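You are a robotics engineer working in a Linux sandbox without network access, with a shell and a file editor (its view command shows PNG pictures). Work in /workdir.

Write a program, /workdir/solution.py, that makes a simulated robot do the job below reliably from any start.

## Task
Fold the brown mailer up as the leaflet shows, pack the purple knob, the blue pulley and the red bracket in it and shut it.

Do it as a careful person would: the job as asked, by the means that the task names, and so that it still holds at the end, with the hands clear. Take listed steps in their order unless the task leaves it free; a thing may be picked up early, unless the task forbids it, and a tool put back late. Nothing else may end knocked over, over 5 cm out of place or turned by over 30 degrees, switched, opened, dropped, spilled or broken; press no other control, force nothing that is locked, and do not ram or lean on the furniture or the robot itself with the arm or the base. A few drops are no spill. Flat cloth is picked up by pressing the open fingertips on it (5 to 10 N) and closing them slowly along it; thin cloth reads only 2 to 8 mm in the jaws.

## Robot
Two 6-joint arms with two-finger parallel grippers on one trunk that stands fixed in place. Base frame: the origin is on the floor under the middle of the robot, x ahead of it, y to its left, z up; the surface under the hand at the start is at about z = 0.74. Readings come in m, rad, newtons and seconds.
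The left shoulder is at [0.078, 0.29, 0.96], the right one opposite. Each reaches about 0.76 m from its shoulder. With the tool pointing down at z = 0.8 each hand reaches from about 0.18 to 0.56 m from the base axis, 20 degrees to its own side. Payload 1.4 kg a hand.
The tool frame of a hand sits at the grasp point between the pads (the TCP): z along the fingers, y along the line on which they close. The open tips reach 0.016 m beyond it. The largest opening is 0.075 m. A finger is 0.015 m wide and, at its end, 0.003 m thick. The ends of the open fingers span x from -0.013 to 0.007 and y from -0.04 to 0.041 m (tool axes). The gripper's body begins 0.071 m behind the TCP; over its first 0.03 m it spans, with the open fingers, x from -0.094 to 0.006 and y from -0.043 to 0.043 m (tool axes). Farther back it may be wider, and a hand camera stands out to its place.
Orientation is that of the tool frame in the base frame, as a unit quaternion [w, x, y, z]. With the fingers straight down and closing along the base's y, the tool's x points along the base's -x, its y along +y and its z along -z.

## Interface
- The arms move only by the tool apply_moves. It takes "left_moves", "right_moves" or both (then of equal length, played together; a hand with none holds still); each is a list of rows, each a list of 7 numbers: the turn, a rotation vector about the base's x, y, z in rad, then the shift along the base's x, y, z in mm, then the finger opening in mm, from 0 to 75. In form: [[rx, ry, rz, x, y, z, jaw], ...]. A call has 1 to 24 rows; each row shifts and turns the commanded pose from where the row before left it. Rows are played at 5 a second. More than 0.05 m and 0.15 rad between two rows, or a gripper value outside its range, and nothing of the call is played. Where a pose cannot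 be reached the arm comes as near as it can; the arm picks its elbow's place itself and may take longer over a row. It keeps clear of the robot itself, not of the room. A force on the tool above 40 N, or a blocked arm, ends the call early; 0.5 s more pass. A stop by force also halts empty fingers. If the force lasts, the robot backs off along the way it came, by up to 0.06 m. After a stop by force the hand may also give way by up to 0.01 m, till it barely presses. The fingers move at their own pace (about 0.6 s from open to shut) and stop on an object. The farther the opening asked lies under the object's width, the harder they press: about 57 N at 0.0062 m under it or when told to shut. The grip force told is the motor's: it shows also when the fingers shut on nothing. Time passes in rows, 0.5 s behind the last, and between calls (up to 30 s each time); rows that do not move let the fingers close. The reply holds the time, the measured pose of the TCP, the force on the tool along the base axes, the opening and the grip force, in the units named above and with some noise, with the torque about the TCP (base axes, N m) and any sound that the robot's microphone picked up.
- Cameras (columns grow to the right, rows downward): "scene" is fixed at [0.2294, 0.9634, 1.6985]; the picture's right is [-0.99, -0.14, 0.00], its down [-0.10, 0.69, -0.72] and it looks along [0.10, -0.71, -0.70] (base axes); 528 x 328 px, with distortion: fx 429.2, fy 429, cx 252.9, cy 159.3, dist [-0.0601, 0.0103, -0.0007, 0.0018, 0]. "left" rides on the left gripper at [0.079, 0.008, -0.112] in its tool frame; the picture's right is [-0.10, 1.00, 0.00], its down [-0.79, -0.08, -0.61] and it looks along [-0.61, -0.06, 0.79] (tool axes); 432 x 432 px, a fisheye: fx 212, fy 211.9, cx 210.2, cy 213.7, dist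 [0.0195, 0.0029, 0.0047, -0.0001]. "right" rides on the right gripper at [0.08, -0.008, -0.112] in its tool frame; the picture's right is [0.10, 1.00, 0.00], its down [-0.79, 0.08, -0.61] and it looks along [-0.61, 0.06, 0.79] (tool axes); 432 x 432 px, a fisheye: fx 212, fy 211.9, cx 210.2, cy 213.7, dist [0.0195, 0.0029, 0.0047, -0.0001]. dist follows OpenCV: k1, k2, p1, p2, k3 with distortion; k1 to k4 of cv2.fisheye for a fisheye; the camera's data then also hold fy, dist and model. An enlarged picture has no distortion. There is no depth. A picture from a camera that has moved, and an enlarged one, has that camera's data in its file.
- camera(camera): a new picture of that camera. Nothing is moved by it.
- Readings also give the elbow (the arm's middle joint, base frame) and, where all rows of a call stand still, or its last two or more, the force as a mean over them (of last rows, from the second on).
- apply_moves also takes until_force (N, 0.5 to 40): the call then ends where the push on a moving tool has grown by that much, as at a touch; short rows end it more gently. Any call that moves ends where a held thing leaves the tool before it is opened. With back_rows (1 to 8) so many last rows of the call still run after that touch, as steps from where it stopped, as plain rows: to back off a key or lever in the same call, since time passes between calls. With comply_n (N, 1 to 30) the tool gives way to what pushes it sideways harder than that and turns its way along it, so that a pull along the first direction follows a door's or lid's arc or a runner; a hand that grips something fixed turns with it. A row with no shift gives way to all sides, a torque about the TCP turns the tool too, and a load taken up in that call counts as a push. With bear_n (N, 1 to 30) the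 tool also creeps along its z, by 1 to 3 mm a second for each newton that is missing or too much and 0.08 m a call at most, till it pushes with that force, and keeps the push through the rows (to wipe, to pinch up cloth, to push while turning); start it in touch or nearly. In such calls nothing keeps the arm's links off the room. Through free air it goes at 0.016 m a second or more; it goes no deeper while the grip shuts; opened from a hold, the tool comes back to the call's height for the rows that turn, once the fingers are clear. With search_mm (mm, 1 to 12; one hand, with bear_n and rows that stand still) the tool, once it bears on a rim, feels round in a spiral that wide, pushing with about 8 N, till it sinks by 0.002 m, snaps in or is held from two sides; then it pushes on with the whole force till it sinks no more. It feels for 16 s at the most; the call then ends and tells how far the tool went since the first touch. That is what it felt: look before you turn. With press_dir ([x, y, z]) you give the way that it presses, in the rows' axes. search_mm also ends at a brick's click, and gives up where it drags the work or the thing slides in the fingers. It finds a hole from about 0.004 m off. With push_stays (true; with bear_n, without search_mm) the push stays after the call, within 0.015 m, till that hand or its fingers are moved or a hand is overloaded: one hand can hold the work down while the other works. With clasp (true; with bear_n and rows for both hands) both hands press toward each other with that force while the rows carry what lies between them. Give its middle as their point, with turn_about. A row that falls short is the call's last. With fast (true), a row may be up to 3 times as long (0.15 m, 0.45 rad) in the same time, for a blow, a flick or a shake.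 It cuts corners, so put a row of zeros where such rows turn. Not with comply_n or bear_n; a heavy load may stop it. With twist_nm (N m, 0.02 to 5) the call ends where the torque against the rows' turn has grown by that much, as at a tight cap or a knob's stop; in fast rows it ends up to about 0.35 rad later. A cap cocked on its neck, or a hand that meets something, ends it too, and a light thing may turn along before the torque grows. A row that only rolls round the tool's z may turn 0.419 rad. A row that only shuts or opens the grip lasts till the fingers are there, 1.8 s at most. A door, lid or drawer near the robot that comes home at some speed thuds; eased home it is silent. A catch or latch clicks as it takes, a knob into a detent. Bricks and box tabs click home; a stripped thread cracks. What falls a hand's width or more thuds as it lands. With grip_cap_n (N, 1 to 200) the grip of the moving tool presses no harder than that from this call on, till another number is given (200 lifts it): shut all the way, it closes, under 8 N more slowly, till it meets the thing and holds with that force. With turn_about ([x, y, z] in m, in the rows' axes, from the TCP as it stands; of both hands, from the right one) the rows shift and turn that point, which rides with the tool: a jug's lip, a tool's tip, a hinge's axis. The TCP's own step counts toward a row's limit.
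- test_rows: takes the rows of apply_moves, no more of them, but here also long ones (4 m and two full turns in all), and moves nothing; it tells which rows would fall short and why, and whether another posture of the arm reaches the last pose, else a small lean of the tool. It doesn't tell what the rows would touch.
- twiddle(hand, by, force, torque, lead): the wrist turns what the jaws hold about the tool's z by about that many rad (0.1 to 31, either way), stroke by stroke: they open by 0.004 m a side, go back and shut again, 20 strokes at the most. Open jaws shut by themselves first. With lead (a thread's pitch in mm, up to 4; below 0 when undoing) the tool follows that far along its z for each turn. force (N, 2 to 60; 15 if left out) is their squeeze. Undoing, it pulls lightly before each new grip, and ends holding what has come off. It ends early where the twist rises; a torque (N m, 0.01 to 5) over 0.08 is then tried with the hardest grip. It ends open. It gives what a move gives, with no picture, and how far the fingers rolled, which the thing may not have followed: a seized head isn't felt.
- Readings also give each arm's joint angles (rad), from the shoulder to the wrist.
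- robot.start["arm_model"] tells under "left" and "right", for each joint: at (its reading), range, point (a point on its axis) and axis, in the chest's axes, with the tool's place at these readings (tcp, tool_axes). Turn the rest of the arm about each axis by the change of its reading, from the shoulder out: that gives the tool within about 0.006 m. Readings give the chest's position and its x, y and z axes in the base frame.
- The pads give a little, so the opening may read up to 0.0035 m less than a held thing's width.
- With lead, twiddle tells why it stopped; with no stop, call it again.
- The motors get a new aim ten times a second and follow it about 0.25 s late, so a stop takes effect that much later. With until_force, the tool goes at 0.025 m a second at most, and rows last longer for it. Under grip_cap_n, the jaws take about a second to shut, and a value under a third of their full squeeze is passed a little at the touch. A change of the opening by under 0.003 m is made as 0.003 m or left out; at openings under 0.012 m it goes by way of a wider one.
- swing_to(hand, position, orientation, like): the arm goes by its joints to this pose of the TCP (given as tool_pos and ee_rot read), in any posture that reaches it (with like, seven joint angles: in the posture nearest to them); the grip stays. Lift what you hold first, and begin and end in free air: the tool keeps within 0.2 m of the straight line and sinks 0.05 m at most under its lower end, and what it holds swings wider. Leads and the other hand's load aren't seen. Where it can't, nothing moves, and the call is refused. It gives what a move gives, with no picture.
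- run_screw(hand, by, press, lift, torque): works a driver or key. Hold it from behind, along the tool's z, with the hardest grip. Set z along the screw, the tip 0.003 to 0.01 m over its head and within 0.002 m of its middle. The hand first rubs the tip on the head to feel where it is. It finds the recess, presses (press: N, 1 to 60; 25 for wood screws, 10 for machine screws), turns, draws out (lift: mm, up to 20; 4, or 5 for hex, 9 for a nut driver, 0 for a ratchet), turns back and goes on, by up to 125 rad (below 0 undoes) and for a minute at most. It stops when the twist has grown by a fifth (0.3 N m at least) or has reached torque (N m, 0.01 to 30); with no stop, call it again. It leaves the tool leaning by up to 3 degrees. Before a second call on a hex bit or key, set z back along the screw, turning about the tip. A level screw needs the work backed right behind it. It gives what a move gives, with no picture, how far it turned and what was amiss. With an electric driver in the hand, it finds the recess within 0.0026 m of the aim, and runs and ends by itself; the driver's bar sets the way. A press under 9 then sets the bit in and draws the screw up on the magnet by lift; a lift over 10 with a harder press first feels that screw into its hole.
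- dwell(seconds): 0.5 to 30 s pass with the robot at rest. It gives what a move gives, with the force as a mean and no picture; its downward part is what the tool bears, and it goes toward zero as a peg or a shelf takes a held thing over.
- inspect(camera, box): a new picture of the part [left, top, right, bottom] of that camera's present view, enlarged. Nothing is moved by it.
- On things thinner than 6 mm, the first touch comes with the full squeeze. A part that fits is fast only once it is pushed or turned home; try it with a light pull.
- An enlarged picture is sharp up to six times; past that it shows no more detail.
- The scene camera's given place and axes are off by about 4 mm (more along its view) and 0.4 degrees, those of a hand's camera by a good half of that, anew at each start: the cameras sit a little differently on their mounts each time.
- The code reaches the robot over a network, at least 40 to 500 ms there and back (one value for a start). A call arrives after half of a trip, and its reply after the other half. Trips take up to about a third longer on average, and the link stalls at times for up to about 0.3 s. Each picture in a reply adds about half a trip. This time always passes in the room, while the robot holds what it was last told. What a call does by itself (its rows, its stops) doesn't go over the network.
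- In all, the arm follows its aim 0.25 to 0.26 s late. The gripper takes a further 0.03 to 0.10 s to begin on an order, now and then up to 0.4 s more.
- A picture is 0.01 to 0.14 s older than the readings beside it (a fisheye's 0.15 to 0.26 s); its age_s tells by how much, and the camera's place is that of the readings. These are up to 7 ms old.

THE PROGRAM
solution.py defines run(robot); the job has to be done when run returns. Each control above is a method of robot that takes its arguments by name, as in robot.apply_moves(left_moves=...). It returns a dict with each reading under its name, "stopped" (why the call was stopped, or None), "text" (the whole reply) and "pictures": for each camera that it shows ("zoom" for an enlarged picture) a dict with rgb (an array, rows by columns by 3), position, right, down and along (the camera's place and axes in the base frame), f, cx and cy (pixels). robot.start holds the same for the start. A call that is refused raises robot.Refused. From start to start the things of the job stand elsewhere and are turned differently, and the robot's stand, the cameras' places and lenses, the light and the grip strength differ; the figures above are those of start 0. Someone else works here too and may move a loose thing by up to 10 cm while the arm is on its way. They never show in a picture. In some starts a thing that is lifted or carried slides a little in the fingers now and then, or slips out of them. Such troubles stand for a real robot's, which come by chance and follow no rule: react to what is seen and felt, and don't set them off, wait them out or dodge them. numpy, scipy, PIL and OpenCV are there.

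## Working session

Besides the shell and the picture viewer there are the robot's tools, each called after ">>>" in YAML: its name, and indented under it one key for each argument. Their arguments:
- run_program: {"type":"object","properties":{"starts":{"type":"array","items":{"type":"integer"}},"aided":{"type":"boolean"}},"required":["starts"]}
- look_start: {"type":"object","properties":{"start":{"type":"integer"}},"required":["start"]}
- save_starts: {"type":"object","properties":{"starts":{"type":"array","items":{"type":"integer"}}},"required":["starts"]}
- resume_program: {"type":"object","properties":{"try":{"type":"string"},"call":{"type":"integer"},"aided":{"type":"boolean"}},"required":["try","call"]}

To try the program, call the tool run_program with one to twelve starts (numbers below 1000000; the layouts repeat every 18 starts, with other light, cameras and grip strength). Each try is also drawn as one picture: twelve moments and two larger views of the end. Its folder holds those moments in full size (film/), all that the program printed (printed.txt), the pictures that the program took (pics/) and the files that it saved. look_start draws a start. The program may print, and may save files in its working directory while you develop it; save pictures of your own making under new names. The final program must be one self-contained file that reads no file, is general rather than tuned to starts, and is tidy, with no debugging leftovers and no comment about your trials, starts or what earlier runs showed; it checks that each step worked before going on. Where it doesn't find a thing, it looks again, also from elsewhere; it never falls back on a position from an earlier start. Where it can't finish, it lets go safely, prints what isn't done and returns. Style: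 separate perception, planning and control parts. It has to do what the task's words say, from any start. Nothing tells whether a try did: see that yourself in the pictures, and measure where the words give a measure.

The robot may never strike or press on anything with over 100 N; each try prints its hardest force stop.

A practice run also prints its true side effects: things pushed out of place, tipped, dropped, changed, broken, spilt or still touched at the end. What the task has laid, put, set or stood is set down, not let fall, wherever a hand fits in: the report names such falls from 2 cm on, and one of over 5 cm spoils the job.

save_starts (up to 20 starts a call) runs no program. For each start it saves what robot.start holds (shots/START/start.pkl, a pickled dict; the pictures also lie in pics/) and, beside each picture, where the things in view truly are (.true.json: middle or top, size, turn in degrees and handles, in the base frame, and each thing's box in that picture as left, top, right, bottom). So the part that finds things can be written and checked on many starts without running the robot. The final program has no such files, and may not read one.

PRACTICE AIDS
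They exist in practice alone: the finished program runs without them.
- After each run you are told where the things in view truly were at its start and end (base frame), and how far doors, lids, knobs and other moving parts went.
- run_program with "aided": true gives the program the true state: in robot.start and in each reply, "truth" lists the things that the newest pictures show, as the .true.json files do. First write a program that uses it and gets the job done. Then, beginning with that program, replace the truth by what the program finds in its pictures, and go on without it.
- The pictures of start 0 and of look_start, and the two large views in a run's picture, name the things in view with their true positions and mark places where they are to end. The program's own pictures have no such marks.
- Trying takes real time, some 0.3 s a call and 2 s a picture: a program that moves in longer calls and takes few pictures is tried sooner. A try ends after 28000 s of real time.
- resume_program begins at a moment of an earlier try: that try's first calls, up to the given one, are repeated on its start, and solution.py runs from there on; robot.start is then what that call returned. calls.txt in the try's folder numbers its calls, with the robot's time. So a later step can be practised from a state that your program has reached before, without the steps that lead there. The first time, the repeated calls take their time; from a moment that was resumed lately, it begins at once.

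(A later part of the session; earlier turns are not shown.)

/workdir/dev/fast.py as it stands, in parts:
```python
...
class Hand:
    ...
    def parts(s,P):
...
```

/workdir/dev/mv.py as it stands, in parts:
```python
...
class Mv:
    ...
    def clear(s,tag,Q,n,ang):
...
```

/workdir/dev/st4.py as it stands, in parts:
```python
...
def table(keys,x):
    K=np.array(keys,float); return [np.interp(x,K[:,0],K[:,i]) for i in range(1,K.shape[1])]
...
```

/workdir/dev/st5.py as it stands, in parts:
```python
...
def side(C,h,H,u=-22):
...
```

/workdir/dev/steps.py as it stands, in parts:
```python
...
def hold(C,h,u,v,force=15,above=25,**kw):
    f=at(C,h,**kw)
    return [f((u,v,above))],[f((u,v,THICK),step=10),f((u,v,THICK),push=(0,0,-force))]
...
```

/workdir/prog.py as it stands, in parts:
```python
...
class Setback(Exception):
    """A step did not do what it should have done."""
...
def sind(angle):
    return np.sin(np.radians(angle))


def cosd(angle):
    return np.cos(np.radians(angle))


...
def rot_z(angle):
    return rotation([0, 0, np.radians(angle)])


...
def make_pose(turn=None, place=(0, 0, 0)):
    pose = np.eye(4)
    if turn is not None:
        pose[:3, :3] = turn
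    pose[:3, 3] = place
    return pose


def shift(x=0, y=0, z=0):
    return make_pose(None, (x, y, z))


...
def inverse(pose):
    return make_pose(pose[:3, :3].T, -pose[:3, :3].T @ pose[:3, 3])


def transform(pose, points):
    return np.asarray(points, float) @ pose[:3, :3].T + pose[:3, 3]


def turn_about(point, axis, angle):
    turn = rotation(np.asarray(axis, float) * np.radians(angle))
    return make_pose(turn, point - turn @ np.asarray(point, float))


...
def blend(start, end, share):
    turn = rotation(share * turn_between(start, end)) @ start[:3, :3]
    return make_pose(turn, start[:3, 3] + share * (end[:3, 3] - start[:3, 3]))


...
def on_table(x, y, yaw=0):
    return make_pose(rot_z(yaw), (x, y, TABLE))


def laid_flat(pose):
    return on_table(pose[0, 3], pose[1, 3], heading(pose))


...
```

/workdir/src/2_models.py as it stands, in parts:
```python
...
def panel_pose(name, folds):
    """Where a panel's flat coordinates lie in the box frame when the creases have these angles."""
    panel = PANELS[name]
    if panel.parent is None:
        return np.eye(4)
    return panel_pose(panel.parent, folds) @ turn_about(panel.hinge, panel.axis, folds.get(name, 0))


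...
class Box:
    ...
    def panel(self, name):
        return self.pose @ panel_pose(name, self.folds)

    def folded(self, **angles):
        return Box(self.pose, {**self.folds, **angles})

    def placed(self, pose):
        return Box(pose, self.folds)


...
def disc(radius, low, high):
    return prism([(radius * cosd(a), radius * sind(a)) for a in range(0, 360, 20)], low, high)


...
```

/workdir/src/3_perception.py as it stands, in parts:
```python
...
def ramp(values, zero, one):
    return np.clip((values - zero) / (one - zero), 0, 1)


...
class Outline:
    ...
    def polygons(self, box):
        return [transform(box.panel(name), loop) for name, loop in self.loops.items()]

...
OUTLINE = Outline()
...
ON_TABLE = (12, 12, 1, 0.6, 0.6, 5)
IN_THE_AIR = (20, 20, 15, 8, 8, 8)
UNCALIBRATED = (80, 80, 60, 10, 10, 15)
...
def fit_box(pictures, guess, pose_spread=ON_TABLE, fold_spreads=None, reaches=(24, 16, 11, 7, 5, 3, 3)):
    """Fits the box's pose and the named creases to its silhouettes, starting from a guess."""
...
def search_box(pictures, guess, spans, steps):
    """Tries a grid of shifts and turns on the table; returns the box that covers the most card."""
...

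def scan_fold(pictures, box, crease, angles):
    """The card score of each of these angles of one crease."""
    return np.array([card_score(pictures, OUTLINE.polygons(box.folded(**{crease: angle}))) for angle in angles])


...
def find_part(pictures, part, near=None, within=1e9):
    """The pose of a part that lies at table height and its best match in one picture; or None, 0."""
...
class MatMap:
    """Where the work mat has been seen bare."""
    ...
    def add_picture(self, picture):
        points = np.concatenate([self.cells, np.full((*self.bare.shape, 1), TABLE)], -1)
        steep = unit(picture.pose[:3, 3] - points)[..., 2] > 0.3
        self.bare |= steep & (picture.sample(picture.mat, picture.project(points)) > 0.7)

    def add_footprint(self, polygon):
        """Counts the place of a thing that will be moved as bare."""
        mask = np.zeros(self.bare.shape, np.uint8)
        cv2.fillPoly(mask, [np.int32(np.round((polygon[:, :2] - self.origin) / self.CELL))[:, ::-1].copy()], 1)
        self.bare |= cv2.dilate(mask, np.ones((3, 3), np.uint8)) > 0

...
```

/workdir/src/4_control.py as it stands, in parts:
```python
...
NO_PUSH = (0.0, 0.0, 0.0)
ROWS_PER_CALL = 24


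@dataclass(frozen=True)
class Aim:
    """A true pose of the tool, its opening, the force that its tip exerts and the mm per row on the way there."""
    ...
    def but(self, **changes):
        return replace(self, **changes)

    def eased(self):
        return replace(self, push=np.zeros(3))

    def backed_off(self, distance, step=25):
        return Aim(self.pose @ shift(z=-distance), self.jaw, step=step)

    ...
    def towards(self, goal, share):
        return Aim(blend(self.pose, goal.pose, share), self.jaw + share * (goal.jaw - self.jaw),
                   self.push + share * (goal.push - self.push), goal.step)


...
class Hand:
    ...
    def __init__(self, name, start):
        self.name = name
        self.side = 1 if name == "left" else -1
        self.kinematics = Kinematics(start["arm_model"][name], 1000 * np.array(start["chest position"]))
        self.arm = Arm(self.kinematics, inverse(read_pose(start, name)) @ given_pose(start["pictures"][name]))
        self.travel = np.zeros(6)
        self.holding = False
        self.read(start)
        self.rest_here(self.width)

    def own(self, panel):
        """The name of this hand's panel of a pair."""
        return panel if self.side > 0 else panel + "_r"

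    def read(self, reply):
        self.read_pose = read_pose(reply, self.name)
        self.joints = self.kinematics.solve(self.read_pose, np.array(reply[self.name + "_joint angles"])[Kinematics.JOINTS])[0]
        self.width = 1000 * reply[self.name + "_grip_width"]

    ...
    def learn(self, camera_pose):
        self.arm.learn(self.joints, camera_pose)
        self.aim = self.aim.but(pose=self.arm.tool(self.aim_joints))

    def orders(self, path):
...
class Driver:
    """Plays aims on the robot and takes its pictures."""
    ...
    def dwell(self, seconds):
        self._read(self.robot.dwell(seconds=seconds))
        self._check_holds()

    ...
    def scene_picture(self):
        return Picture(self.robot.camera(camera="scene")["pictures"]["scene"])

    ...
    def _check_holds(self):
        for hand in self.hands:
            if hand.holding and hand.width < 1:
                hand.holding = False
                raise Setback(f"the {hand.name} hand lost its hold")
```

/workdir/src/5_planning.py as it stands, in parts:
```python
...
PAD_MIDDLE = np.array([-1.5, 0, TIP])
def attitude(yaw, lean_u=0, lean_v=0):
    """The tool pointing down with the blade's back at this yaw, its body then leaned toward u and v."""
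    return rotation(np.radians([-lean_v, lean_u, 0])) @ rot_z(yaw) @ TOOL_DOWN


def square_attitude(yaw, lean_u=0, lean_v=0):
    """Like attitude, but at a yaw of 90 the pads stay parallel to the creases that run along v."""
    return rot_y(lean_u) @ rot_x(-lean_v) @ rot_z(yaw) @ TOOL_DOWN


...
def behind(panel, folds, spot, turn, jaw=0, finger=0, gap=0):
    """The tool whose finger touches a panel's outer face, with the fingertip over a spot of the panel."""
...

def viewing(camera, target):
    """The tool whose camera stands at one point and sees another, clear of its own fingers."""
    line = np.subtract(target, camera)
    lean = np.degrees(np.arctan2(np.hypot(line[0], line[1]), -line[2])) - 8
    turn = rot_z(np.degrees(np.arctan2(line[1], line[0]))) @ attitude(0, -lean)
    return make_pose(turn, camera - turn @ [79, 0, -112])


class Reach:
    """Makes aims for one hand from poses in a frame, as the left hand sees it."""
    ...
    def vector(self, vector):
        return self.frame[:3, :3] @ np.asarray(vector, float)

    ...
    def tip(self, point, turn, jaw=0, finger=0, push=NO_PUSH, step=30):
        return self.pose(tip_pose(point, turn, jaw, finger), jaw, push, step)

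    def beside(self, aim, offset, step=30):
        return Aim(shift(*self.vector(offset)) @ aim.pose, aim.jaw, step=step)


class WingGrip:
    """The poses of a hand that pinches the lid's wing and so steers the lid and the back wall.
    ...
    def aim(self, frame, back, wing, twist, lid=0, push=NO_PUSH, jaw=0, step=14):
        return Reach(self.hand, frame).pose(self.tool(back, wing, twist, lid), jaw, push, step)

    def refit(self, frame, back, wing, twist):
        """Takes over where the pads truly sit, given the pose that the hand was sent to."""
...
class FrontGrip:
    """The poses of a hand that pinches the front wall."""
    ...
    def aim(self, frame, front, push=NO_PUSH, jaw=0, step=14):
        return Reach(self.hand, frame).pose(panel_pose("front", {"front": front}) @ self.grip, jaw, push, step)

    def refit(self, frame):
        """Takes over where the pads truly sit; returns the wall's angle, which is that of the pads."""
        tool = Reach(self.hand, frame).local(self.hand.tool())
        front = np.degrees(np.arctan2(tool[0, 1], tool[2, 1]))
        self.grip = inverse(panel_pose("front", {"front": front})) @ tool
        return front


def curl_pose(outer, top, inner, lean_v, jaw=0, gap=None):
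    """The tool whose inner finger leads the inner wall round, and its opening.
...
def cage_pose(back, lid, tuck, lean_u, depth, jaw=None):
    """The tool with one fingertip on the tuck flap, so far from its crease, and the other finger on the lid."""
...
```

View /workdir/view/a.png

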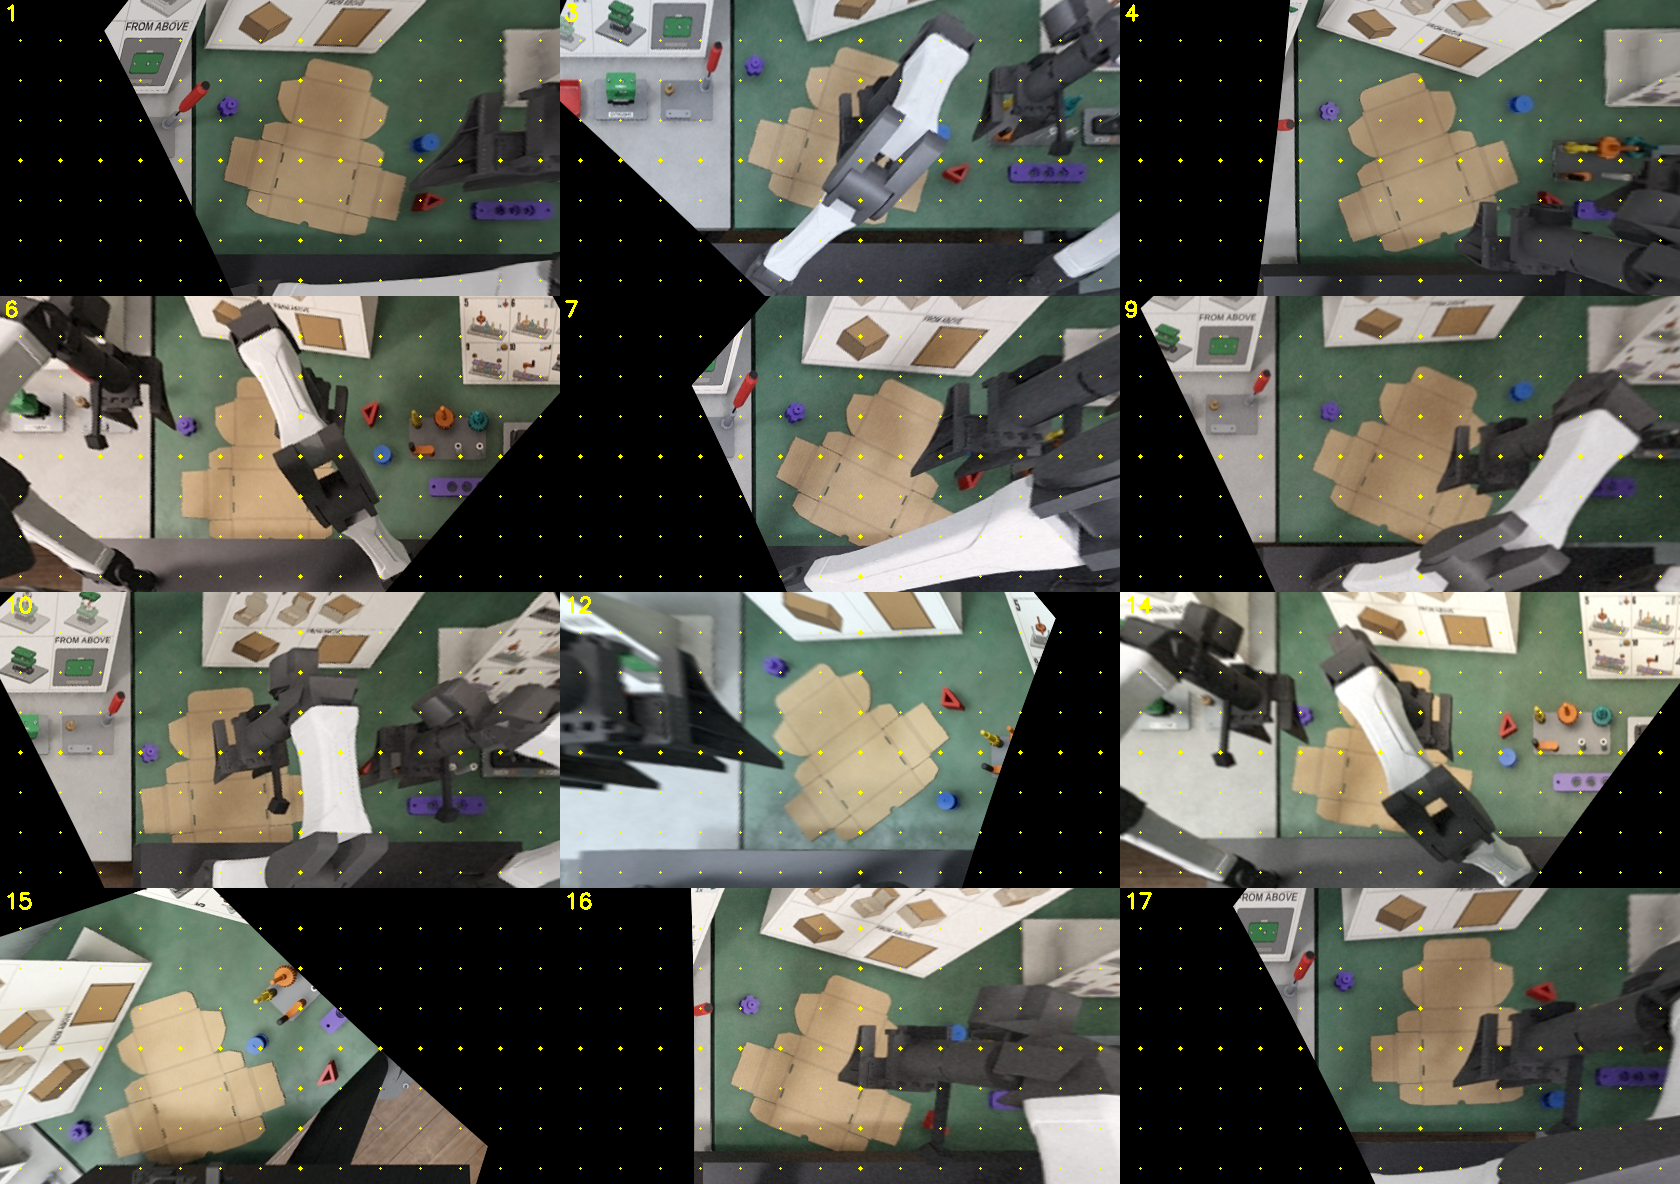

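```bash
cd /workdir; python3 - <<'E'
import re
p='src/4_control.py'; s=open(p).read()
s=s.replace("""        self.holding = False
        self.read(start)""","""        self.hold = None
        self.read(start)""")
s=s.replace('''    def own(self, panel):
        """The name of this hand's panel of a pair."""
        return panel if self.side > 0 else panel + "_r"
''','''    def own(self, panel):
        """The name of this hand's panel of a pair."""
        return panel if self.side > 0 else panel + "_r"

    def own_folds(self, **angles):
        return {self.own(crease): angle for crease, angle in angles.items()}
''')
s=s.replace("""            if hand.holding and hand.width < 1:
                hand.holding = False
""","""            if hand.hold and hand.width < hand.hold.width / 2:
                hand.hold = None
""")
s=s.replace('''ROWS_PER_CALL = 24
''','''ROWS_PER_CALL = 24

# What a hand grips, the opening that it read and the tool's height while that thing rests on the table.
Hold = namedtuple("Hold", "thing width height")
''')
open(p,'w').write(s)

p='src/3_perception.py'; s=open(p).read()
s=s.replace('''def scan_fold(''','''def convincing(sighting, hits=45):
    return sighting.hits >= hits and sighting.agreement >= 0.62


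def refit_box(pictures, guess, pose_spread, fold_spreads):
    """Fits the box from several starts round a guess, and after a wide search if none convinces."""
    def best(starts):
        return max((fit_box(pictures, start, pose_spread, fold_spreads) for start in starts),
                   key=lambda sighting: sighting.hits * sighting.agreement)

    steps = [sign * spread * axis for spread, axis in zip(pose_spread, np.eye(3)) if spread > 5 for sign in (1, -1)]
    starts = [guess] + [guess.placed(shift(*step) @ guess.pose) for step in steps]
    starts += [guess.folded(**{crease: guess[crease] + sign * spread})
               for crease, spread in fold_spreads.items() if spread > 5 for sign in (1, -1)]
    sighting = best(starts)
    if not convincing(sighting):
        sighting = best([sighting.box, search_box(pictures, guess, (120, 120, 30), (20, 20, 10))])
    return sighting


def scan_fold(''')
open(p,'w').write(s)
E
cat > src/6_bench.py <<'E'
# ======================================================================================
# The bench: looking and moving with a belief of where things are
# ======================================================================================

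LOOKOUT = viewing((-110, 260, 260), (20, 0, 80))
ONE_CARD = (1.3, 4.0)
DOUBLE_WALL = (6.5, 10.5)


class Bench:
    """The robot at its work, and what it believes of the mailer and the parts."""

    def __init__(self, robot):
        self.driver = Driver(robot)
        self.hands = self.driver.hands
        self.box = Box(on_table(325, 50))
        self.parts = {}
        self.mat = MatMap()
        self.unsure = set()

    def other(self, hand):
        return self.hands[hand.side > 0]

    def reach(self, hand):
        return Reach(hand, self.box.pose)

    def move(self, aims, wait=0, pose=None, **folds):
        """Moves the hands; the mailer is expected to take this pose and these folds."""
        self.unsure.update(folds)
        self.driver.move(aims, wait)
        self.expect(pose, **folds)

    def expect(self, pose=None, **folds):
        self.box = Box(self.box.pose if pose is None else pose, {**self.box.folds, **folds})
        self.unsure.update(folds)

    def confirm_hold(self, hand, thing, widths, lifted=0):
        if not widths[0] < hand.width < widths[1]:
            raise Setback(f"the {hand.name} hand missed the {thing}: it closed to {hand.width:.1f} mm")
        hand.hold = Hold(thing, hand.width, hand.tool()[2, 3] - lifted)

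    def release(self, hand, jaw=30, distance=60):
        hand.hold = None
        opened = hand.aim.eased().but(jaw=jaw)
        self.move({hand: [hand.aim.eased(), opened, opened, opened.backed_off(distance)]})

    def look(self, hands, spread=ON_TABLE):
        """Takes pictures from where these hands are and fits the mailer to them."""
        pictures = [self.driver.picture(hand) for hand in hands]
        guess = self.box.placed(laid_flat(self.box.pose)) if spread == ON_TABLE else self.box
        fold_spreads = {crease: 12 if crease in self.unsure else 3 for crease in guess.folds}
        sighting = refit_box(pictures, guess, spread, fold_spreads)
        if not convincing(sighting):
            raise Setback("the mailer is not to be made out")
        self.box, self.unsure = sighting.box, set()
        if spread == ON_TABLE:
            self.box = self.box.placed(laid_flat(self.box.pose))
        return pictures

    def look_out(self, hands, spread=ON_TABLE):
        """Looks at the mailer from above its sides."""
        self.move({hand: [Reach(hand, laid_flat(self.box.pose)).pose(LOOKOUT, hand.aim.jaw, step=40)] for hand in hands})
        return self.look(hands, spread)


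class Survey:
    """Finds the flat mailer and the parts, and calibrates both arms on the mailer's outline."""

    # The TCP's place over the mailer and the tool's attitude.
    VIEWS = (((20, 120, 120), (-10, 0, 25)), ((10, 135, 110), (-90, -10, 0)), ((30, 135, 130), (-60, -8, 44)),
             ((20, 110, 130), (-30, 8, 0)), ((60, 120, 120), (30, -25, 0)), ((20, 170, 160), (80, 0, 45)))
    FIRST_REACHES = (28, 24, 20, 16, 11, 7, 5, 3, 3)

    def __init__(self, bench):
        self.bench = bench
        self.pictures = []

    def calibrate(self):
        bench, driver = self.bench, self.bench.driver
        self.find_blank()
        x, y = bench.box.pose[:2, 3]
        centre = on_table(max(330, x + 30), np.clip(y, -60, 100))
        for hand in bench.hands:
            hand.arm.sightings.clear()
        self.pictures, misses = [], {}
        bench.move({hand: [Reach(hand, centre).pose(make_pose(TOOL_DOWN, (0, 170, 210)), 75, step=40)] for hand in bench.hands})
        for place, angles in self.VIEWS:
            bench.move({hand: [Reach(hand, centre).pose(make_pose(attitude(*angles), place), 75, step=40)] for hand in bench.hands})
            for hand in bench.hands:
                picture = driver.picture(hand)
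                seen = self.sight_blank(picture, (60, 60, 16))
                if seen:
                    picture.pose = bench.box.pose @ inverse(seen.pose) @ picture.pose
                    misses[hand] = hand.learn(picture.pose)
                    self.pictures.append(picture)
        if any(len(misses.get(hand, [])) < 4 or misses[hand].max() > 8 for hand in bench.hands):
            raise Setback("the pictures of the flat mailer disagree")
        for picture in self.pictures:
            bench.mat.add_picture(picture)
        for polygon in OUTLINE.polygons(bench.box):
            bench.mat.add_footprint(polygon)

    def sight_blank(self, picture, spans):
        """The flat mailer where a hand's picture shows it, or None."""
        for searched in (False, True):
            guess = search_box([picture], self.bench.box, spans, (30, 30, 16)) if searched else self.bench.box
            sighting = fit_box([picture], guess, UNCALIBRATED, reaches=self.FIRST_REACHES)
            if sighting.hits >= 85 and sighting.agreement >= 0.78:
                return sighting.box
        return None

    def find_blank(self):
        """The scene camera places the mailer best, where a hand's camera bears it out."""
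        bench, spans = self.bench, (150, 300, 48)
        bench.box = Box(on_table(325, 50))
        scene = bench.driver.scene_picture()
        from_scene = fit_box([scene], search_box([scene], bench.box, spans, (30, 30, 16)), reaches=(12, 8, 5, 3, 3))
        from_hand = next(filter(None, (self.sight_blank(bench.driver.picture(hand), spans) for hand in bench.hands)), None)
        if convincing(from_scene) and (not from_hand or np.linalg.norm((from_hand.pose - from_scene.box.pose)[:3, 3]) < 70):
            bench.box = Box(laid_flat(from_scene.box.pose))
        elif from_hand:
            bench.box = Box(laid_flat(from_hand.pose))
        else:
            raise Setback("the flat mailer is not in sight")

    def find_parts(self):
        for part in PARTS:
            pose, overlap = find_part(self.pictures, part)
            self.bench.parts[part.name] = pose if overlap > 0.55 else self.search_part(part)
            self.bench.mat.add_footprint(transform(self.bench.parts[part.name], disc(32, 0, 0)[::2]))

    def search_part(self, part):
        """Looks over the table from one place after another."""
        bench = self.bench
        for x, y, yaw in ((330, 230, 0), (330, 330, 40), (300, 200, -50), (260, 330, 70)):
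            bench.move({hand: [Reach(hand, on_table(0, 0)).pose(make_pose(attitude(yaw), (x, y, 250)), 75, step=40)]
                        for hand in bench.hands})
            pose, overlap = find_part([bench.driver.picture(hand) for hand in bench.hands], part)
            if overlap > 0.55:
                return pose
        raise Setback(f"the {part.name} is not in sight")


E
cat > src/7_steps.py <<'E'
# ======================================================================================
# The steps of the job
# ======================================================================================


def down(force):
    return np.array([0.0, 0.0, -force])


class LongWalls:
    """One hand steers the lid by a wing; the other holds the floor, creases the back wall and takes the front wall."""

    TWIST = 30
    LIFT = 120

    def __init__(self, bench, hand, place):
        self.bench, self.hand, self.helper, self.place = bench, hand, bench.other(hand), place
        self.grip = WingGrip(hand)

    def steer(self, back, wing=0, lid=0, frame=None, **options):
        return self.grip.aim(self.bench.box.pose if frame is None else frame, back, wing, self.TWIST, lid, **options)

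    def raising(self, back, frame=None):
        """The wing's aim while the back wall comes up for the first time."""
        wing, twist = (np.interp(back, [20, 45, 60, 75, 98], values) for values in ([35, 30, 25, 18, 10], [-14, -5, 10, 18, 22]))
        return self.grip.aim(self.bench.box.pose if frame is None else frame, back, wing, twist)

    def hold_down(self, u, v, turn):
        """The helper's aims above a spot, on it and pressing it."""
        reach = self.bench.reach(self.helper)
        return [reach.tip((u, v, 30), turn), reach.tip((u, v, CARD), turn, step=10), reach.tip((u, v, CARD), turn, push=down(19))]

    def take_wing(self):
        """Pries the flat wing up by its edge, slips a finger under it and pinches it."""
        bench, hand = self.bench, self.hand
        self.grip = WingGrip(hand)

        def edge(v, z, push=NO_PUSH, step=30):
            return bench.reach(hand).tip((197, v, z), attitude(0, -18, 8), 46, 1, push, step)

        def fork(v, z, step=8):
            turn = self.grip.tool(0, 35, -14)[:3, :3]
            return bench.reach(hand).pose(make_pose(turn, [185, v, z] - turn @ (PAD_MIDDLE + [0, 15, 0])), 30, step=step)

        on_lid = (165, 10, attitude(0, -18, 22))
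        bench.move({hand: [edge(150, 110, step=40)],
                    self.helper: [bench.reach(self.helper).tip((150, 60, 110), on_lid[2], step=40)]})
        bench.look(bench.hands)
        bench.move({hand: [edge(145, 15), edge(145, 0, step=8), edge(145, 0, down(5))], self.helper: self.hold_down(*on_lid)})
        seat = [edge(138, 0, (0, -3, -5)), edge(135, 0, (0, -6, -5)), edge(135, 0, (0, -8, -4)), edge(135, 0, (0, -8, -3))]
        arc = [edge(WING_V - 1 + 49 * cosd(angle), 49 * sind(angle), (0, -8, 0), 4) for angle in (4, 10, 20, 31, 42)]
        bench.move({hand: seat + arc + [edge(128, 33), edge(146, 30)]}, **hand.own_folds(wing=17))
        pinch = self.raising(0)
        bench.move({hand: [fork(150, 30, 30), fork(142, 6), fork(120, 7), pinch.but(jaw=8, step=5), pinch]},
                   wait=3, **hand.own_folds(wing=35))
        bench.confirm_hold(hand, "wing", ONE_CARD)

    def bring_to_place(self):
        """Raises the lid clear of what stands behind it and slides the mailer to where both hands reach it well."""
        bench, hand, helper = self.bench, self.hand, self.helper
        if not hand.hold:
            self.take_wing()
        start = bench.box.pose
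        near = np.clip((350 - start[0, 3]) / 100, 0, 1)
        on_floor = self.hold_down(max(-25, 245 - start[0, 3]), 0, attitude(-20 - 70 * near, -15 + 15 * near, 25 + 10 * near))
        bench.move({helper: [helper.aim.eased(), bench.reach(helper).beside(helper.aim, (0, 0, 25))] + on_floor})
        top = 98 - 28 * near
        bench.move({hand: [self.raising(back) for back in np.linspace(20, top, 5)]}, wait=3, back=top, **hand.own_folds(wing=15))
        bench.move({hand: [self.raising(55)]}, back=55)
        bench.move({helper: [on_floor[1], bench.reach(helper).beside(on_floor[1], (20, 40, 110))]})
        bench.move({hand: [self.raising(55, shift(z=3) @ blend(start, self.place, share)) for share in (0.25, 0.5, 0.75, 1)]
                    + [self.raising(55, self.place)],
                    helper: [Reach(helper, self.place).pose(LOOKOUT, step=40)]}, pose=self.place)
        bench.look([helper], SLIGHTLY_RAISED)
        bench.expect(laid_flat(bench.box.pose))
        self.grip.refit(bench.box.pose, 55, 27, 5)

    def crease_back(self):
        """Card springs back by almost half, so the wall is folded right over and pressed."""
        bench, hand, helper = self.bench, self.hand, self.helper
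        reach = bench.reach(helper)
        turn = attitude(-30, -22, 25)
        on_floor = self.hold_down(-30, 0, turn)
        bench.move({helper: [reach.tip((-50, 40, 100), turn)] + on_floor})
        bench.move({hand: [self.raising(75), self.steer(94, 4, push=down(3))]}, back=94, **hand.own_folds(wing=4))
        bench.move({hand: [self.steer(96, 4, push=down(6))],
                    helper: [on_floor[1], reach.tip((-42, 0, 20), turn), reach.tip((-85, 0, 45), turn),
                             reach.tip((-110, 190, 110), attitude(-40, -15, 30))]})
        turn = attitude(-55, 0, 22)
        bench.move({hand: [self.steer(back, 0, lid, push=down(6)) for back, lid in ((110, -2), (124, -4), (138, -6))],
                    helper: [reach.tip((-40, 240, 120), turn), reach.tip((45, 220, 90), turn)]},
                   back=133, **hand.own_folds(wing=0))

        def on_wall(back, force, gap=0):
            spot = transform(panel_pose("back", {"back": back}), [BACK_U + 49, 30, -gap]) + [4 * sind(back), 0, 0]
            return reach.tip(spot, turn, push=force * np.array([-sind(back + 6), 0, cosd(back + 6)]), step=30 if gap else 8)

        bench.move({helper: [reach.tip((42, 130, 70), turn), on_wall(135, 0, 16), on_wall(136, 3)]})
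        for back, force in ((141, 7), (145, 11), (149, 15), (153, 19)):
            bench.move({helper: [on_wall(back, force)], hand: [self.steer(back, -2, -6, push=(0.35 * force, 0, -4))]},
                       wait=6, back=back - 6)
        bench.driver.dwell(8)
        bench.move({hand: [self.steer(142, 0, -6, push=down(5))],
                    helper: [on_wall(146, 0), on_wall(140, 0, 25), reach.tip((36, 130, 70), turn), reach.tip((30, 230, 100), turn)]},
                   back=136)
        bench.move({hand: [self.steer(125, 0, -4, push=down(4)), self.steer(105, 0, -3, push=down(2)), self.steer(90, 2, -1)],
                    helper: [reach.tip((-60, 250, 160), turn)]}, back=90)
        bench.look_out([helper])
        self.grip.refit(bench.box.pose, 90, 2, self.TWIST)

    def fold_front(self):
        """The flat front wall can only be taken in the air; both hands fold it up as they set the mailer down."""
        bench, hand, helper = self.bench, self.hand, self.helper
        start = bench.box.pose
        air = shift(-10, 15 * hand.side, self.LIFT) @ self.place @ make_pose(rot_z(18 * hand.side))
        bench.move({hand: [self.steer(78, 5, frame=shift(z=20) @ start), self.steer(69, 7, frame=shift(z=50) @ start),
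                           self.steer(60, 8, frame=air, step=20)],
                    helper: [Reach(helper, air).pose(viewing((-170, 270, 150), (0, 0, 40)), 46, step=40)]},
                   wait=2, pose=shift(z=-12) @ air @ tilt(10), back=70)
        bench.look([helper], IN_THE_AIR)
        level = self.fork_front()
        grip = FrontGrip(helper, 56)
        offset, steering, folding = inverse(air) @ level, [], []
        for share in np.linspace(0, 1, 15)[1:]:
            frame = blend(air, shift(z=self.LIFT) @ self.place, ramp(share, 0.3, 0.9))
            frame = shift(z=-self.LIFT * ramp(share, 0.3, 1)) @ frame
            steering.append(self.steer(60 + 24 * share, 8 - 5 * share, frame=frame, step=40))
            frame = frame @ blend(offset, np.eye(4), min(1, 1.5 * share)) @ tilt(26 * (1 - share))
            folding.append(grip.aim(frame, np.interp(share, [0, 0.3, 0.8], [14, 50, 90]), step=40))
        bench.move({hand: steering, helper: folding}, pose=self.place, back=84, front=90)
        bench.move({helper: [folding[-1].but(push=down(8))]})
        bench.release(hand)

    def fork_front(self):
        """Takes the front wall between the open jaws; returns the mailer's frame without its tilt."""
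        bench, helper = self.bench, self.helper
        turn = square_attitude(-90, -50, 22)

        def frames():
            level = bench.box.pose @ tilt(-np.degrees(np.arcsin(-bench.box.pose[2, 0])))
            return level, transform(inverse(level) @ bench.box.panel("front"), [-120, 56 * helper.side, CARD / 2])

        def fork(ahead, up, step=30):
            level, edge = frames()
            return Reach(helper, level).pose(make_pose(turn, [edge[0] + ahead, 56, edge[2] + up] - turn @ PAD_MIDDLE), 46, step=step)

        bench.move({helper: [fork(-45, 60), fork(-25, 25)]})
        bench.look([helper], IN_THE_AIR)
        level, seated = frames()[0], fork(28, 0, 10)
        pinch = FrontGrip(helper, 56).aim(level @ tilt(26), 14)
        bench.move({helper: [fork(-16, 2), seated]})
        bench.move({helper: [seated.towards(pinch, 0.7).but(jaw=40), pinch.but(jaw=12), pinch]},
                   wait=3, pose=level @ tilt(26), back=84, front=14)
        bench.confirm_hold(helper, "front wall", ONE_CARD, self.LIFT)
        return level


class SideWall:
    """One hand folds in the ears of its side, rolls the side flap over them and locks its tabs in the floor."""

    # An ear's angle, and the tool's attitude at that angle.
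    EAR_ATTITUDES = {"front_ear": ((-15, 0, -2, 16), (55, 0, -17, 18), (152, 0, -22, 21)),
                     "back_ear": ((-15, 68, -3, 44), (152, 68, -33, 43))}

    def __init__(self, bench, hand):
        self.bench, self.hand, self.helper = bench, hand, bench.other(hand)

    def walls(self):
        return {crease: self.bench.box[crease] for crease in ("front", "back", "lid")}

    def fold_ear(self, ear, approach, retreat):
        bench, hand, reach = self.bench, self.hand, self.bench.reach(self.hand)
        keys = np.array(self.EAR_ATTITUDES[ear], float)
        spot = (np.sign(PANELS[ear].outline[0, 0]) * (BACK_U + 30), WALL_V + 42)

        def push(angle, force=1.5):
            folds = {**self.walls(), ear: angle}
            tool = behind(ear, folds, spot, attitude(*(np.interp(angle, keys[:, 0], keys[:, k]) for k in (1, 2, 3))))
            return reach.pose(tool, push=force * panel_pose(ear, folds)[:3, 2])

        first, last = push(-19, 0), push(95, 0)
        bench.move({hand: [reach.beside(first, offset) for offset in approach] + [first]})
        bench.move({hand: [push(angle) for angle in (0, 20, 40, 60, 80, 100, 118, 135, 152)]}, wait=8, **hand.own_folds(**{ear: 152}))
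        bench.move({hand: [push(125, 0), last, reach.beside(last, retreat)]}, **hand.own_folds(**{ear: 85}))

    def fold_ears(self):
        self.fold_ear("front_ear", [(0, 30, 90), (0, 10, 55)], (0, 20, 45))
        self.fold_ear("back_ear", [(-60, 45, 25), (0, 40, 5)], (-5, 50, 25))

    def low(self, v, z, step=30):
        return self.bench.reach(self.hand).tip((-32, v, z), attitude(0, -10, 50), step=step)

    def curl(self, outer, top=0, inner=0, lean=None, jaw=0, gap=None, force=0, step=12):
        lean = np.interp(outer, [30, 60, 90], [50, 45, 30]) if lean is None else lean
        tool, jaw = curl_pose(outer, top, inner, lean, jaw, gap)
        normal = panel_pose("inner", {"outer": outer, "top": top, "inner": inner})[:3, 2]
        return self.bench.reach(self.hand).pose(tool, jaw, force * normal, step)

    def get_under_flap(self, lifting, pose, **folds):
        """The helper lifts the flap's edge off the table by these aims, and lowers it onto the finger."""
        bench, hand, helper = self.bench, self.hand, self.helper
        resting, before = helper.aim, bench.box
        bench.move({hand: [self.low(215, 100), self.low(250, 45), self.low(240, 5)], helper: lifting}, pose=pose, **folds)
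        bench.move({hand: [bench.reach(hand).beside(hand.aim, (0, 0, 0)).but(pose=shift(*Reach(hand, before.pose).vector((0, -35, 0))) @ hand.aim.pose, step=10)]})
        bench.box = before
        bench.move({hand: [self.curl(outer) for outer in (16, 21, 26, 30)], helper: lifting[-2::-1] + [resting]},
                   **hand.own_folds(outer=28))

    def nudge_back(self):
        """The ears and the lifting have drawn the back wall open; a push on the wing sets it upright again."""
        bench, hand, reach = self.bench, self.hand, self.bench.reach(self.hand)
        lid = bench.box["lid"]

        def push(back, lid_angle, force=0):
            return reach.pose(behind("wing", {"back": back, "lid": lid_angle}, (185, 112), attitude(0, 0, 50)), push=(-force, 0, 0))

        first, last = push(min(bench.box["back"], 78) - 10, lid), push(82, 2)
        bench.move({hand: [reach.tip((10, 200, 110), attitude(0, 0, 50)), reach.beside(first, (0, 55, 0)), first]})
        bench.move({hand: [push(82, lid, 1), push(90, lid, 1.5), push(93, 3, 1.5), push(93, 6, 1.5)]}, wait=3, back=92, lid=6)
        bench.move({hand: [push(90, 4), last, reach.beside(last, (0, 60, 0))]}, back=86, lid=2)

    def roll(self):
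        bench, hand, reach = self.bench, self.hand, self.bench.reach(self.hand)
        bench.move({hand: [self.curl(outer, force=1) for outer in (40, 52, 64, 77, 90)]}, **hand.own_folds(outer=90))
        bench.move({hand: [self.curl(90, 20, lean=28, force=2.5), self.curl(90, 45, lean=25, jaw=25, force=3),
                           self.curl(90, 68, lean=23, jaw=50, gap=20, force=3), self.curl(90, 90, lean=20, jaw=60, gap=10, force=3)]},
                   **hand.own_folds(top=90))
        bench.move({hand: [self.curl(90, 90, inner, lean, jaw, gap, force, 5) for inner, lean, jaw, gap, force
                           in ((15, 15, 60, 3, 3), (32, 9, 50, 0, 3), (47, 3, 40, 0, 2), (62, 0, 30, 0, 1))]},
                   **hand.own_folds(inner=60))

        def astride(v, z, jaw, push=NO_PUSH, step=30):
            return reach.tip((-22, v, z), attitude(0, -24), jaw, push=push, step=step)

        bench.move({hand: [astride(82.7, 22, 34), astride(82.7, 3, 34, step=6), astride(82.7, 3, 34, down(6))]}, wait=1)
        bench.move({hand: [astride(82.7, 5, 34), astride(87.7, 5, 20), astride(WALL_V, 5, 0)]}, wait=4,
                   **hand.own_folds(top=75, inner=105, front_ear=90, back_ear=90))
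        width = hand.width
        bench.move({hand: [astride(WALL_V, 5, 30), astride(WALL_V, 5, 30), reach.beside(astride(WALL_V, 5, 30), (-6, 0, 68))]})
        if not DOUBLE_WALL[0] < width < DOUBLE_WALL[1]:
            raise Setback(f"the {hand.name} inner wall did not go down: the jaws closed to {width:.1f} mm")

    def lock(self):
        """Presses on the wall's top till both tabs click into their slots."""
        bench, hand, reach = self.bench, self.hand, self.bench.reach(self.hand)
        turn, clicks = attitude(-70, -18), bench.driver.clicks
        for u in (-5, -30, 12):
            above = reach.tip((u - 5, 93, 82), turn)
            bench.move({hand: [above, reach.tip((u, 93, 62), turn, step=6), reach.tip((u, 93, 61), turn, push=down(19))]}, wait=5)
            bench.move({hand: [reach.tip((u, 93, 62), turn), above]})
            if bench.driver.clicks >= clicks + 2:
                bench.expect(**hand.own_folds(outer=90, top=83, inner=97))
                return
        raise Setback(f"the tabs of the {hand.name} wall did not click")

    def fold_first(self):
        """The helper holds the front wall."""
        bench, hand, helper = self.bench, self.hand, self.helper
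        bench.look_out([hand])
        grip = FrontGrip(helper, 56)
        bench.expect(front=grip.refit(bench.box.pose))
        pose = bench.box.pose
        bench.move({helper: [grip.aim(pose, 88), grip.aim(pose, 88, down(12))]}, front=88)
        self.fold_ears()
        bench.expect(back=bench.box["back"] - 6)
        bench.look_out([hand])
        pose = bench.box.pose
        grip.refit(pose)
        lifting = [grip.aim(shift(z=z) @ pose, 88, step=20) for z in (0, 18, 35, 50)]
        self.get_under_flap(lifting, pose @ turn_about((BACK_U, 0, CARD / 2), (0, 1, 0), 24), front=64)
        bench.move({hand: [self.curl(36, force=1), self.curl(46, force=1)], helper: [grip.aim(pose, 92, down(12))]},
                   wait=3, front=92, **hand.own_folds(outer=46))
        bench.move({hand: [self.curl(30), self.curl(12), self.low(245, 10), self.low(250, 70)]},
                   back=bench.box["back"] - 4, **hand.own_folds(outer=18))
        self.nudge_back()
        bench.look_out([hand])
        bench.move({hand: [self.low(230, 130), self.low(245, 30), self.low(235, 5), self.low(205, 5, 10), self.curl(25)]})
        self.roll()
        self.lock()

    def fold_second(self, place):
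        """The helper holds the finished wall of the other side."""
        bench, hand, helper = self.bench, self.hand, self.helper
        slide_by_wall(bench, helper, place)
        self.fold_ears()
        bench.look_out([hand])
        hinge = transform(bench.box.pose, (0, 98.3 * helper.side, CARD / 2))
        rolls = [turn_about(hinge, hand.side * bench.box.pose[:3, 0], angle) for angle in (0, 3, 6, 9)]
        self.get_under_flap([helper.aim.eased().but(pose=roll @ helper.aim.pose) for roll in rolls], rolls[-1] @ bench.box.pose)
        self.roll()
        self.lock()


def take_side_wall(bench, hand):
    reach, turn = bench.reach(hand), attitude(0, -28)
    astride = reach.tip((-5, WALL_V, 24), turn, 40, step=14)
    bench.move({hand: [reach.tip((-40, 110, 130), turn, 40), reach.tip((-25, WALL_V, 85), turn, 40), astride,
                       astride.but(jaw=15), reach.tip((-5, WALL_V, 24), turn)]}, wait=3)
    bench.confirm_hold(hand, "side wall", DOUBLE_WALL)


def slide_by_wall(bench, hand, place):
    """Slides the box by its finished wall on this hand's side, and keeps it pressed down there."""
    helper = bench.other(hand)
    if not hand.hold:
        bench.look_out([hand])
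        take_side_wall(bench, hand)
    if helper.hold:
        bench.release(helper, 36, 60)
    start, grip = bench.box.pose, inverse(bench.box.pose) @ hand.aim.pose
    lookout = Reach(helper, start).pose(LOOKOUT, helper.aim.jaw, step=40)
    bench.move({helper: [lookout]})
    way = [shift(z=3) @ start, shift(z=3) @ place, place]
    bench.move({hand: [Aim(pose @ grip, step=16) for pose in way] + [Aim(place @ grip, push=down(10))],
                helper: [Reach(helper, place).pose(LOOKOUT, helper.aim.jaw, step=16)]}, pose=place)
    bench.look([helper])


class Lid:
    """Bends the tuck flap and the wings in and shuts the lid with the tuck flap held back."""

    def __init__(self, bench, hand):
        self.bench, self.hand, self.helper = bench, hand, bench.other(hand)

    def stance(self):
        return {crease: self.bench.box[crease] for crease in ("back", "lid")}

    def hold_lid(self):
        bench, hand, reach = self.bench, self.hand, self.bench.reach(self.hand)
        turn = square_attitude(86, 0, 48)
        tool = make_pose(turn, transform(panel_pose("lid", self.stance()), [LID_U + 85, 66, CARD / 2]) - turn @ PAD_MIDDLE)
        astride = reach.pose(tool, 50, step=20)
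        off = astride.backed_off(75)
        bench.move({hand: [reach.beside(off, (-70, 40, 0)), reach.beside(off, (0, 25, 0)), astride]})
        bench.move({hand: [astride.but(jaw=12), astride.but(jaw=0), astride.but(jaw=0), reach.pose(tool, push=down(7))]}, wait=2)
        bench.confirm_hold(hand, "lid", ONE_CARD)

    def hold_front(self):
        bench, helper = self.bench, self.helper
        grip, pose, front = FrontGrip(helper, 30), bench.box.pose, bench.box["front"]
        astride = grip.aim(pose, front, jaw=40)
        off = astride.backed_off(60, 30)
        bench.move({helper: [bench.reach(helper).beside(off, (0, 130, 40)), off, astride]})
        bench.move({helper: [astride.but(jaw=12), astride.but(jaw=0), astride.but(jaw=0), grip.aim(pose, front, down(10))]}, wait=2)
        bench.confirm_hold(helper, "front wall", ONE_CARD)

    def bend(self, hand, aims, **options):
        """Moves one hand while the other, which holds the box, pushes against it."""
        holder = self.bench.other(hand)
        self.bench.move({hand: aims, holder: [self.steady.but(push=self.steady.push - 0.8 * aim.push) for aim in aims]}, **options)

    def bend_tuck(self):
        bench, hand, reach = self.bench, self.helper, self.bench.reach(self.helper)
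        self.steady = self.hand.aim

        def push(angle, force=0, jaw=50, gap=0):
            folds = {**self.stance(), "tuck": angle}
            turn = square_attitude(np.interp(angle, [0, 90], [80, 74]), np.interp(angle, [0, 20, 50], [10, 8, 0]),
                                   np.interp(angle, [0, 40, 90, 130], [40, 34, 20, 18]))
            tool = behind("tuck", folds, (TUCK_U + 44, 18), turn, jaw, 1, gap)
            return reach.pose(tool, jaw, force * panel_pose("tuck", folds)[:3, 2], 12)

        first, last = push(0, gap=14), push(70)
        bench.move({hand: [reach.beside(first, (-90, 110, 30)), reach.beside(first, (0, 110, 30)), first.but(step=25)]})
        self.bend(hand, [push(0), push(8, 4.5), push(18, 6), push(30, 6), push(44, 6), push(58, 6), push(72, 6), push(86, 5.5),
                         push(100, 5), push(114, 4.5, 44), push(126, 4, 38)], wait=2, tuck=126)
        bench.driver.dwell(6)
        self.bend(hand, [push(110, 2, 44), push(90, 1), last, reach.beside(last, (0, 90, 20))], tuck=76)

    def bend_wing(self, hand):
        bench, reach = self.bench, self.bench.reach(hand)
        self.steady = bench.other(hand).aim

        def push(angle, force=0, jaw=60, gap=0):
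            folds = {**self.stance(), "wing": angle}
            turn = square_attitude(84, np.interp(angle, [90, 150], [-2, -9]), np.interp(angle, [90, 150], [54, 56]))
            tool = behind("wing", folds, (LID_U + 72, WING_V + 38), turn, jaw, 1, gap)
            return reach.pose(tool, jaw, force * panel_pose("wing", folds)[:3, 2], 12)

        first, last = push(0, gap=14), push(90)
        bench.move({hand: [reach.beside(first, (-10, 50, 40)), reach.beside(first, (0, 40, 20)), first.but(step=25)]})
        self.bend(hand, [push(0), push(8, 2.8), push(18, 4), push(30, 4), push(44, 4), push(58, 4), push(72, 4), push(86, 3.6),
                         push(103, 3.2), push(120, 3, 50), push(138, 2, 36), push(150, 1, 26), push(160, 0, 18)],
                  wait=2, **hand.own_folds(wing=160))
        bench.driver.dwell(6)
        self.bend(hand, [push(140, 1, 34), push(115, 1, 50), last, reach.beside(last, (0, 40, 15))], **hand.own_folds(wing=94))

    def bend_flaps(self):
        bench, hand, helper = self.bench, self.hand, self.helper
        bench.look_out(bench.hands)
        self.hold_lid()
        bench.look([helper])
        self.bend_tuck()
        bench.look_out([helper])
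        self.bend_wing(helper)
        bench.look_out([helper])
        self.hold_front()
        bench.release(hand, 50, 75)
        bench.look_out([hand])
        self.bend_wing(hand)
        bench.look_out([hand])
        bench.release(helper, 36, 50)

    def shut(self):
        bench, hand = self.bench, self.helper
        bench.look_out(bench.hands)
        reach, back, lid, tuck = bench.reach(hand), bench.box["back"], bench.box["lid"], bench.box["tuck"]

        def cage(lid_angle, tuck_angle, lean, depth, force=0, jaw=None):
            tool, jaw = cage_pose(back, lid_angle, tuck_angle, lean, depth, jaw)
            return reach.pose(tool, jaw, down(force), 10)

        def on_lid(lid_angle, force=0, jaw=62, lean=0, gap=0):
            tool = behind("lid", {"back": back, "lid": lid_angle}, (LID_U + 84, -10), square_attitude(-90, lean, 26), jaw, 1, gap)
            return reach.pose(tool, jaw, down(force), 8)

        first = cage(lid, tuck, 0, 24, jaw=32)
        bench.move({self.hand: [bench.reach(self.hand).pose(viewing((-110, 380, 220), (20, 0, 80)), step=40)],
                    hand: [reach.beside(first, (-110, 60, 20)), reach.beside(first, (-60, 10, 35)), reach.beside(first, (0, 0, 25))]})
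        bench.move({hand: [first, cage(lid + 2, 105, 0, 25, 7, 30), cage(lid + 5, 132, 0, 30, 7)]}, tuck=140)
        bench.move({hand: [cage(angle, 132, lean, 30, force) for angle, lean, force
                           in ((14, 0, 7), (24, -2, 6), (36, -8, 5), (48, -16, 4), (60, -24, 3), (70, -30, 3), (76, -33, 3))]},
                   wait=2, lid=72)
        bench.move({hand: [on_lid(76, 3, 50, -18), on_lid(77, 4)]}, tuck=100)
        bench.move({hand: [on_lid(83, 5), on_lid(90, 6), on_lid(91, 14)]}, lid=91, tuck=92)
        bench.driver.dwell(10)
        bench.move({hand: [on_lid(91), on_lid(91, gap=50)]})
        bench.look_out(bench.hands)


E
python3 - <<'E'
p='/workdir/src/5_planning.py'; s=open(p).read()
s=s.replace('''def viewing(''','''def tilt(angle):
    """The box frame with its front raised about the back crease."""
    return turn_about((BACK_U, 0, CARD / 2), (0, 1, 0), angle)


def viewing(''')
open(p,'w').write(s)
p='/workdir/src/3_perception.py'; s=open(p).read()
s=s.replace("IN_THE_AIR =","SLIGHTLY_RAISED = (15, 15, 5, 3, 4, 6)\nIN_THE_AIR =")
open(p,'w').write(s)
p='/workdir/src/4_control.py'; s=open(p).read()
s=s.replace('''        self.arm.learn(self.joints, camera_pose)
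        self.aim = self.aim.but(pose=self.arm.tool(self.aim_joints))
''','''        misses = self.arm.learn(self.joints, camera_pose)
        self.aim = self.aim.but(pose=self.arm.tool(self.aim_joints))
        return misses
''')
open(p,'w').write(s)
E
```

```text
(no output)
```

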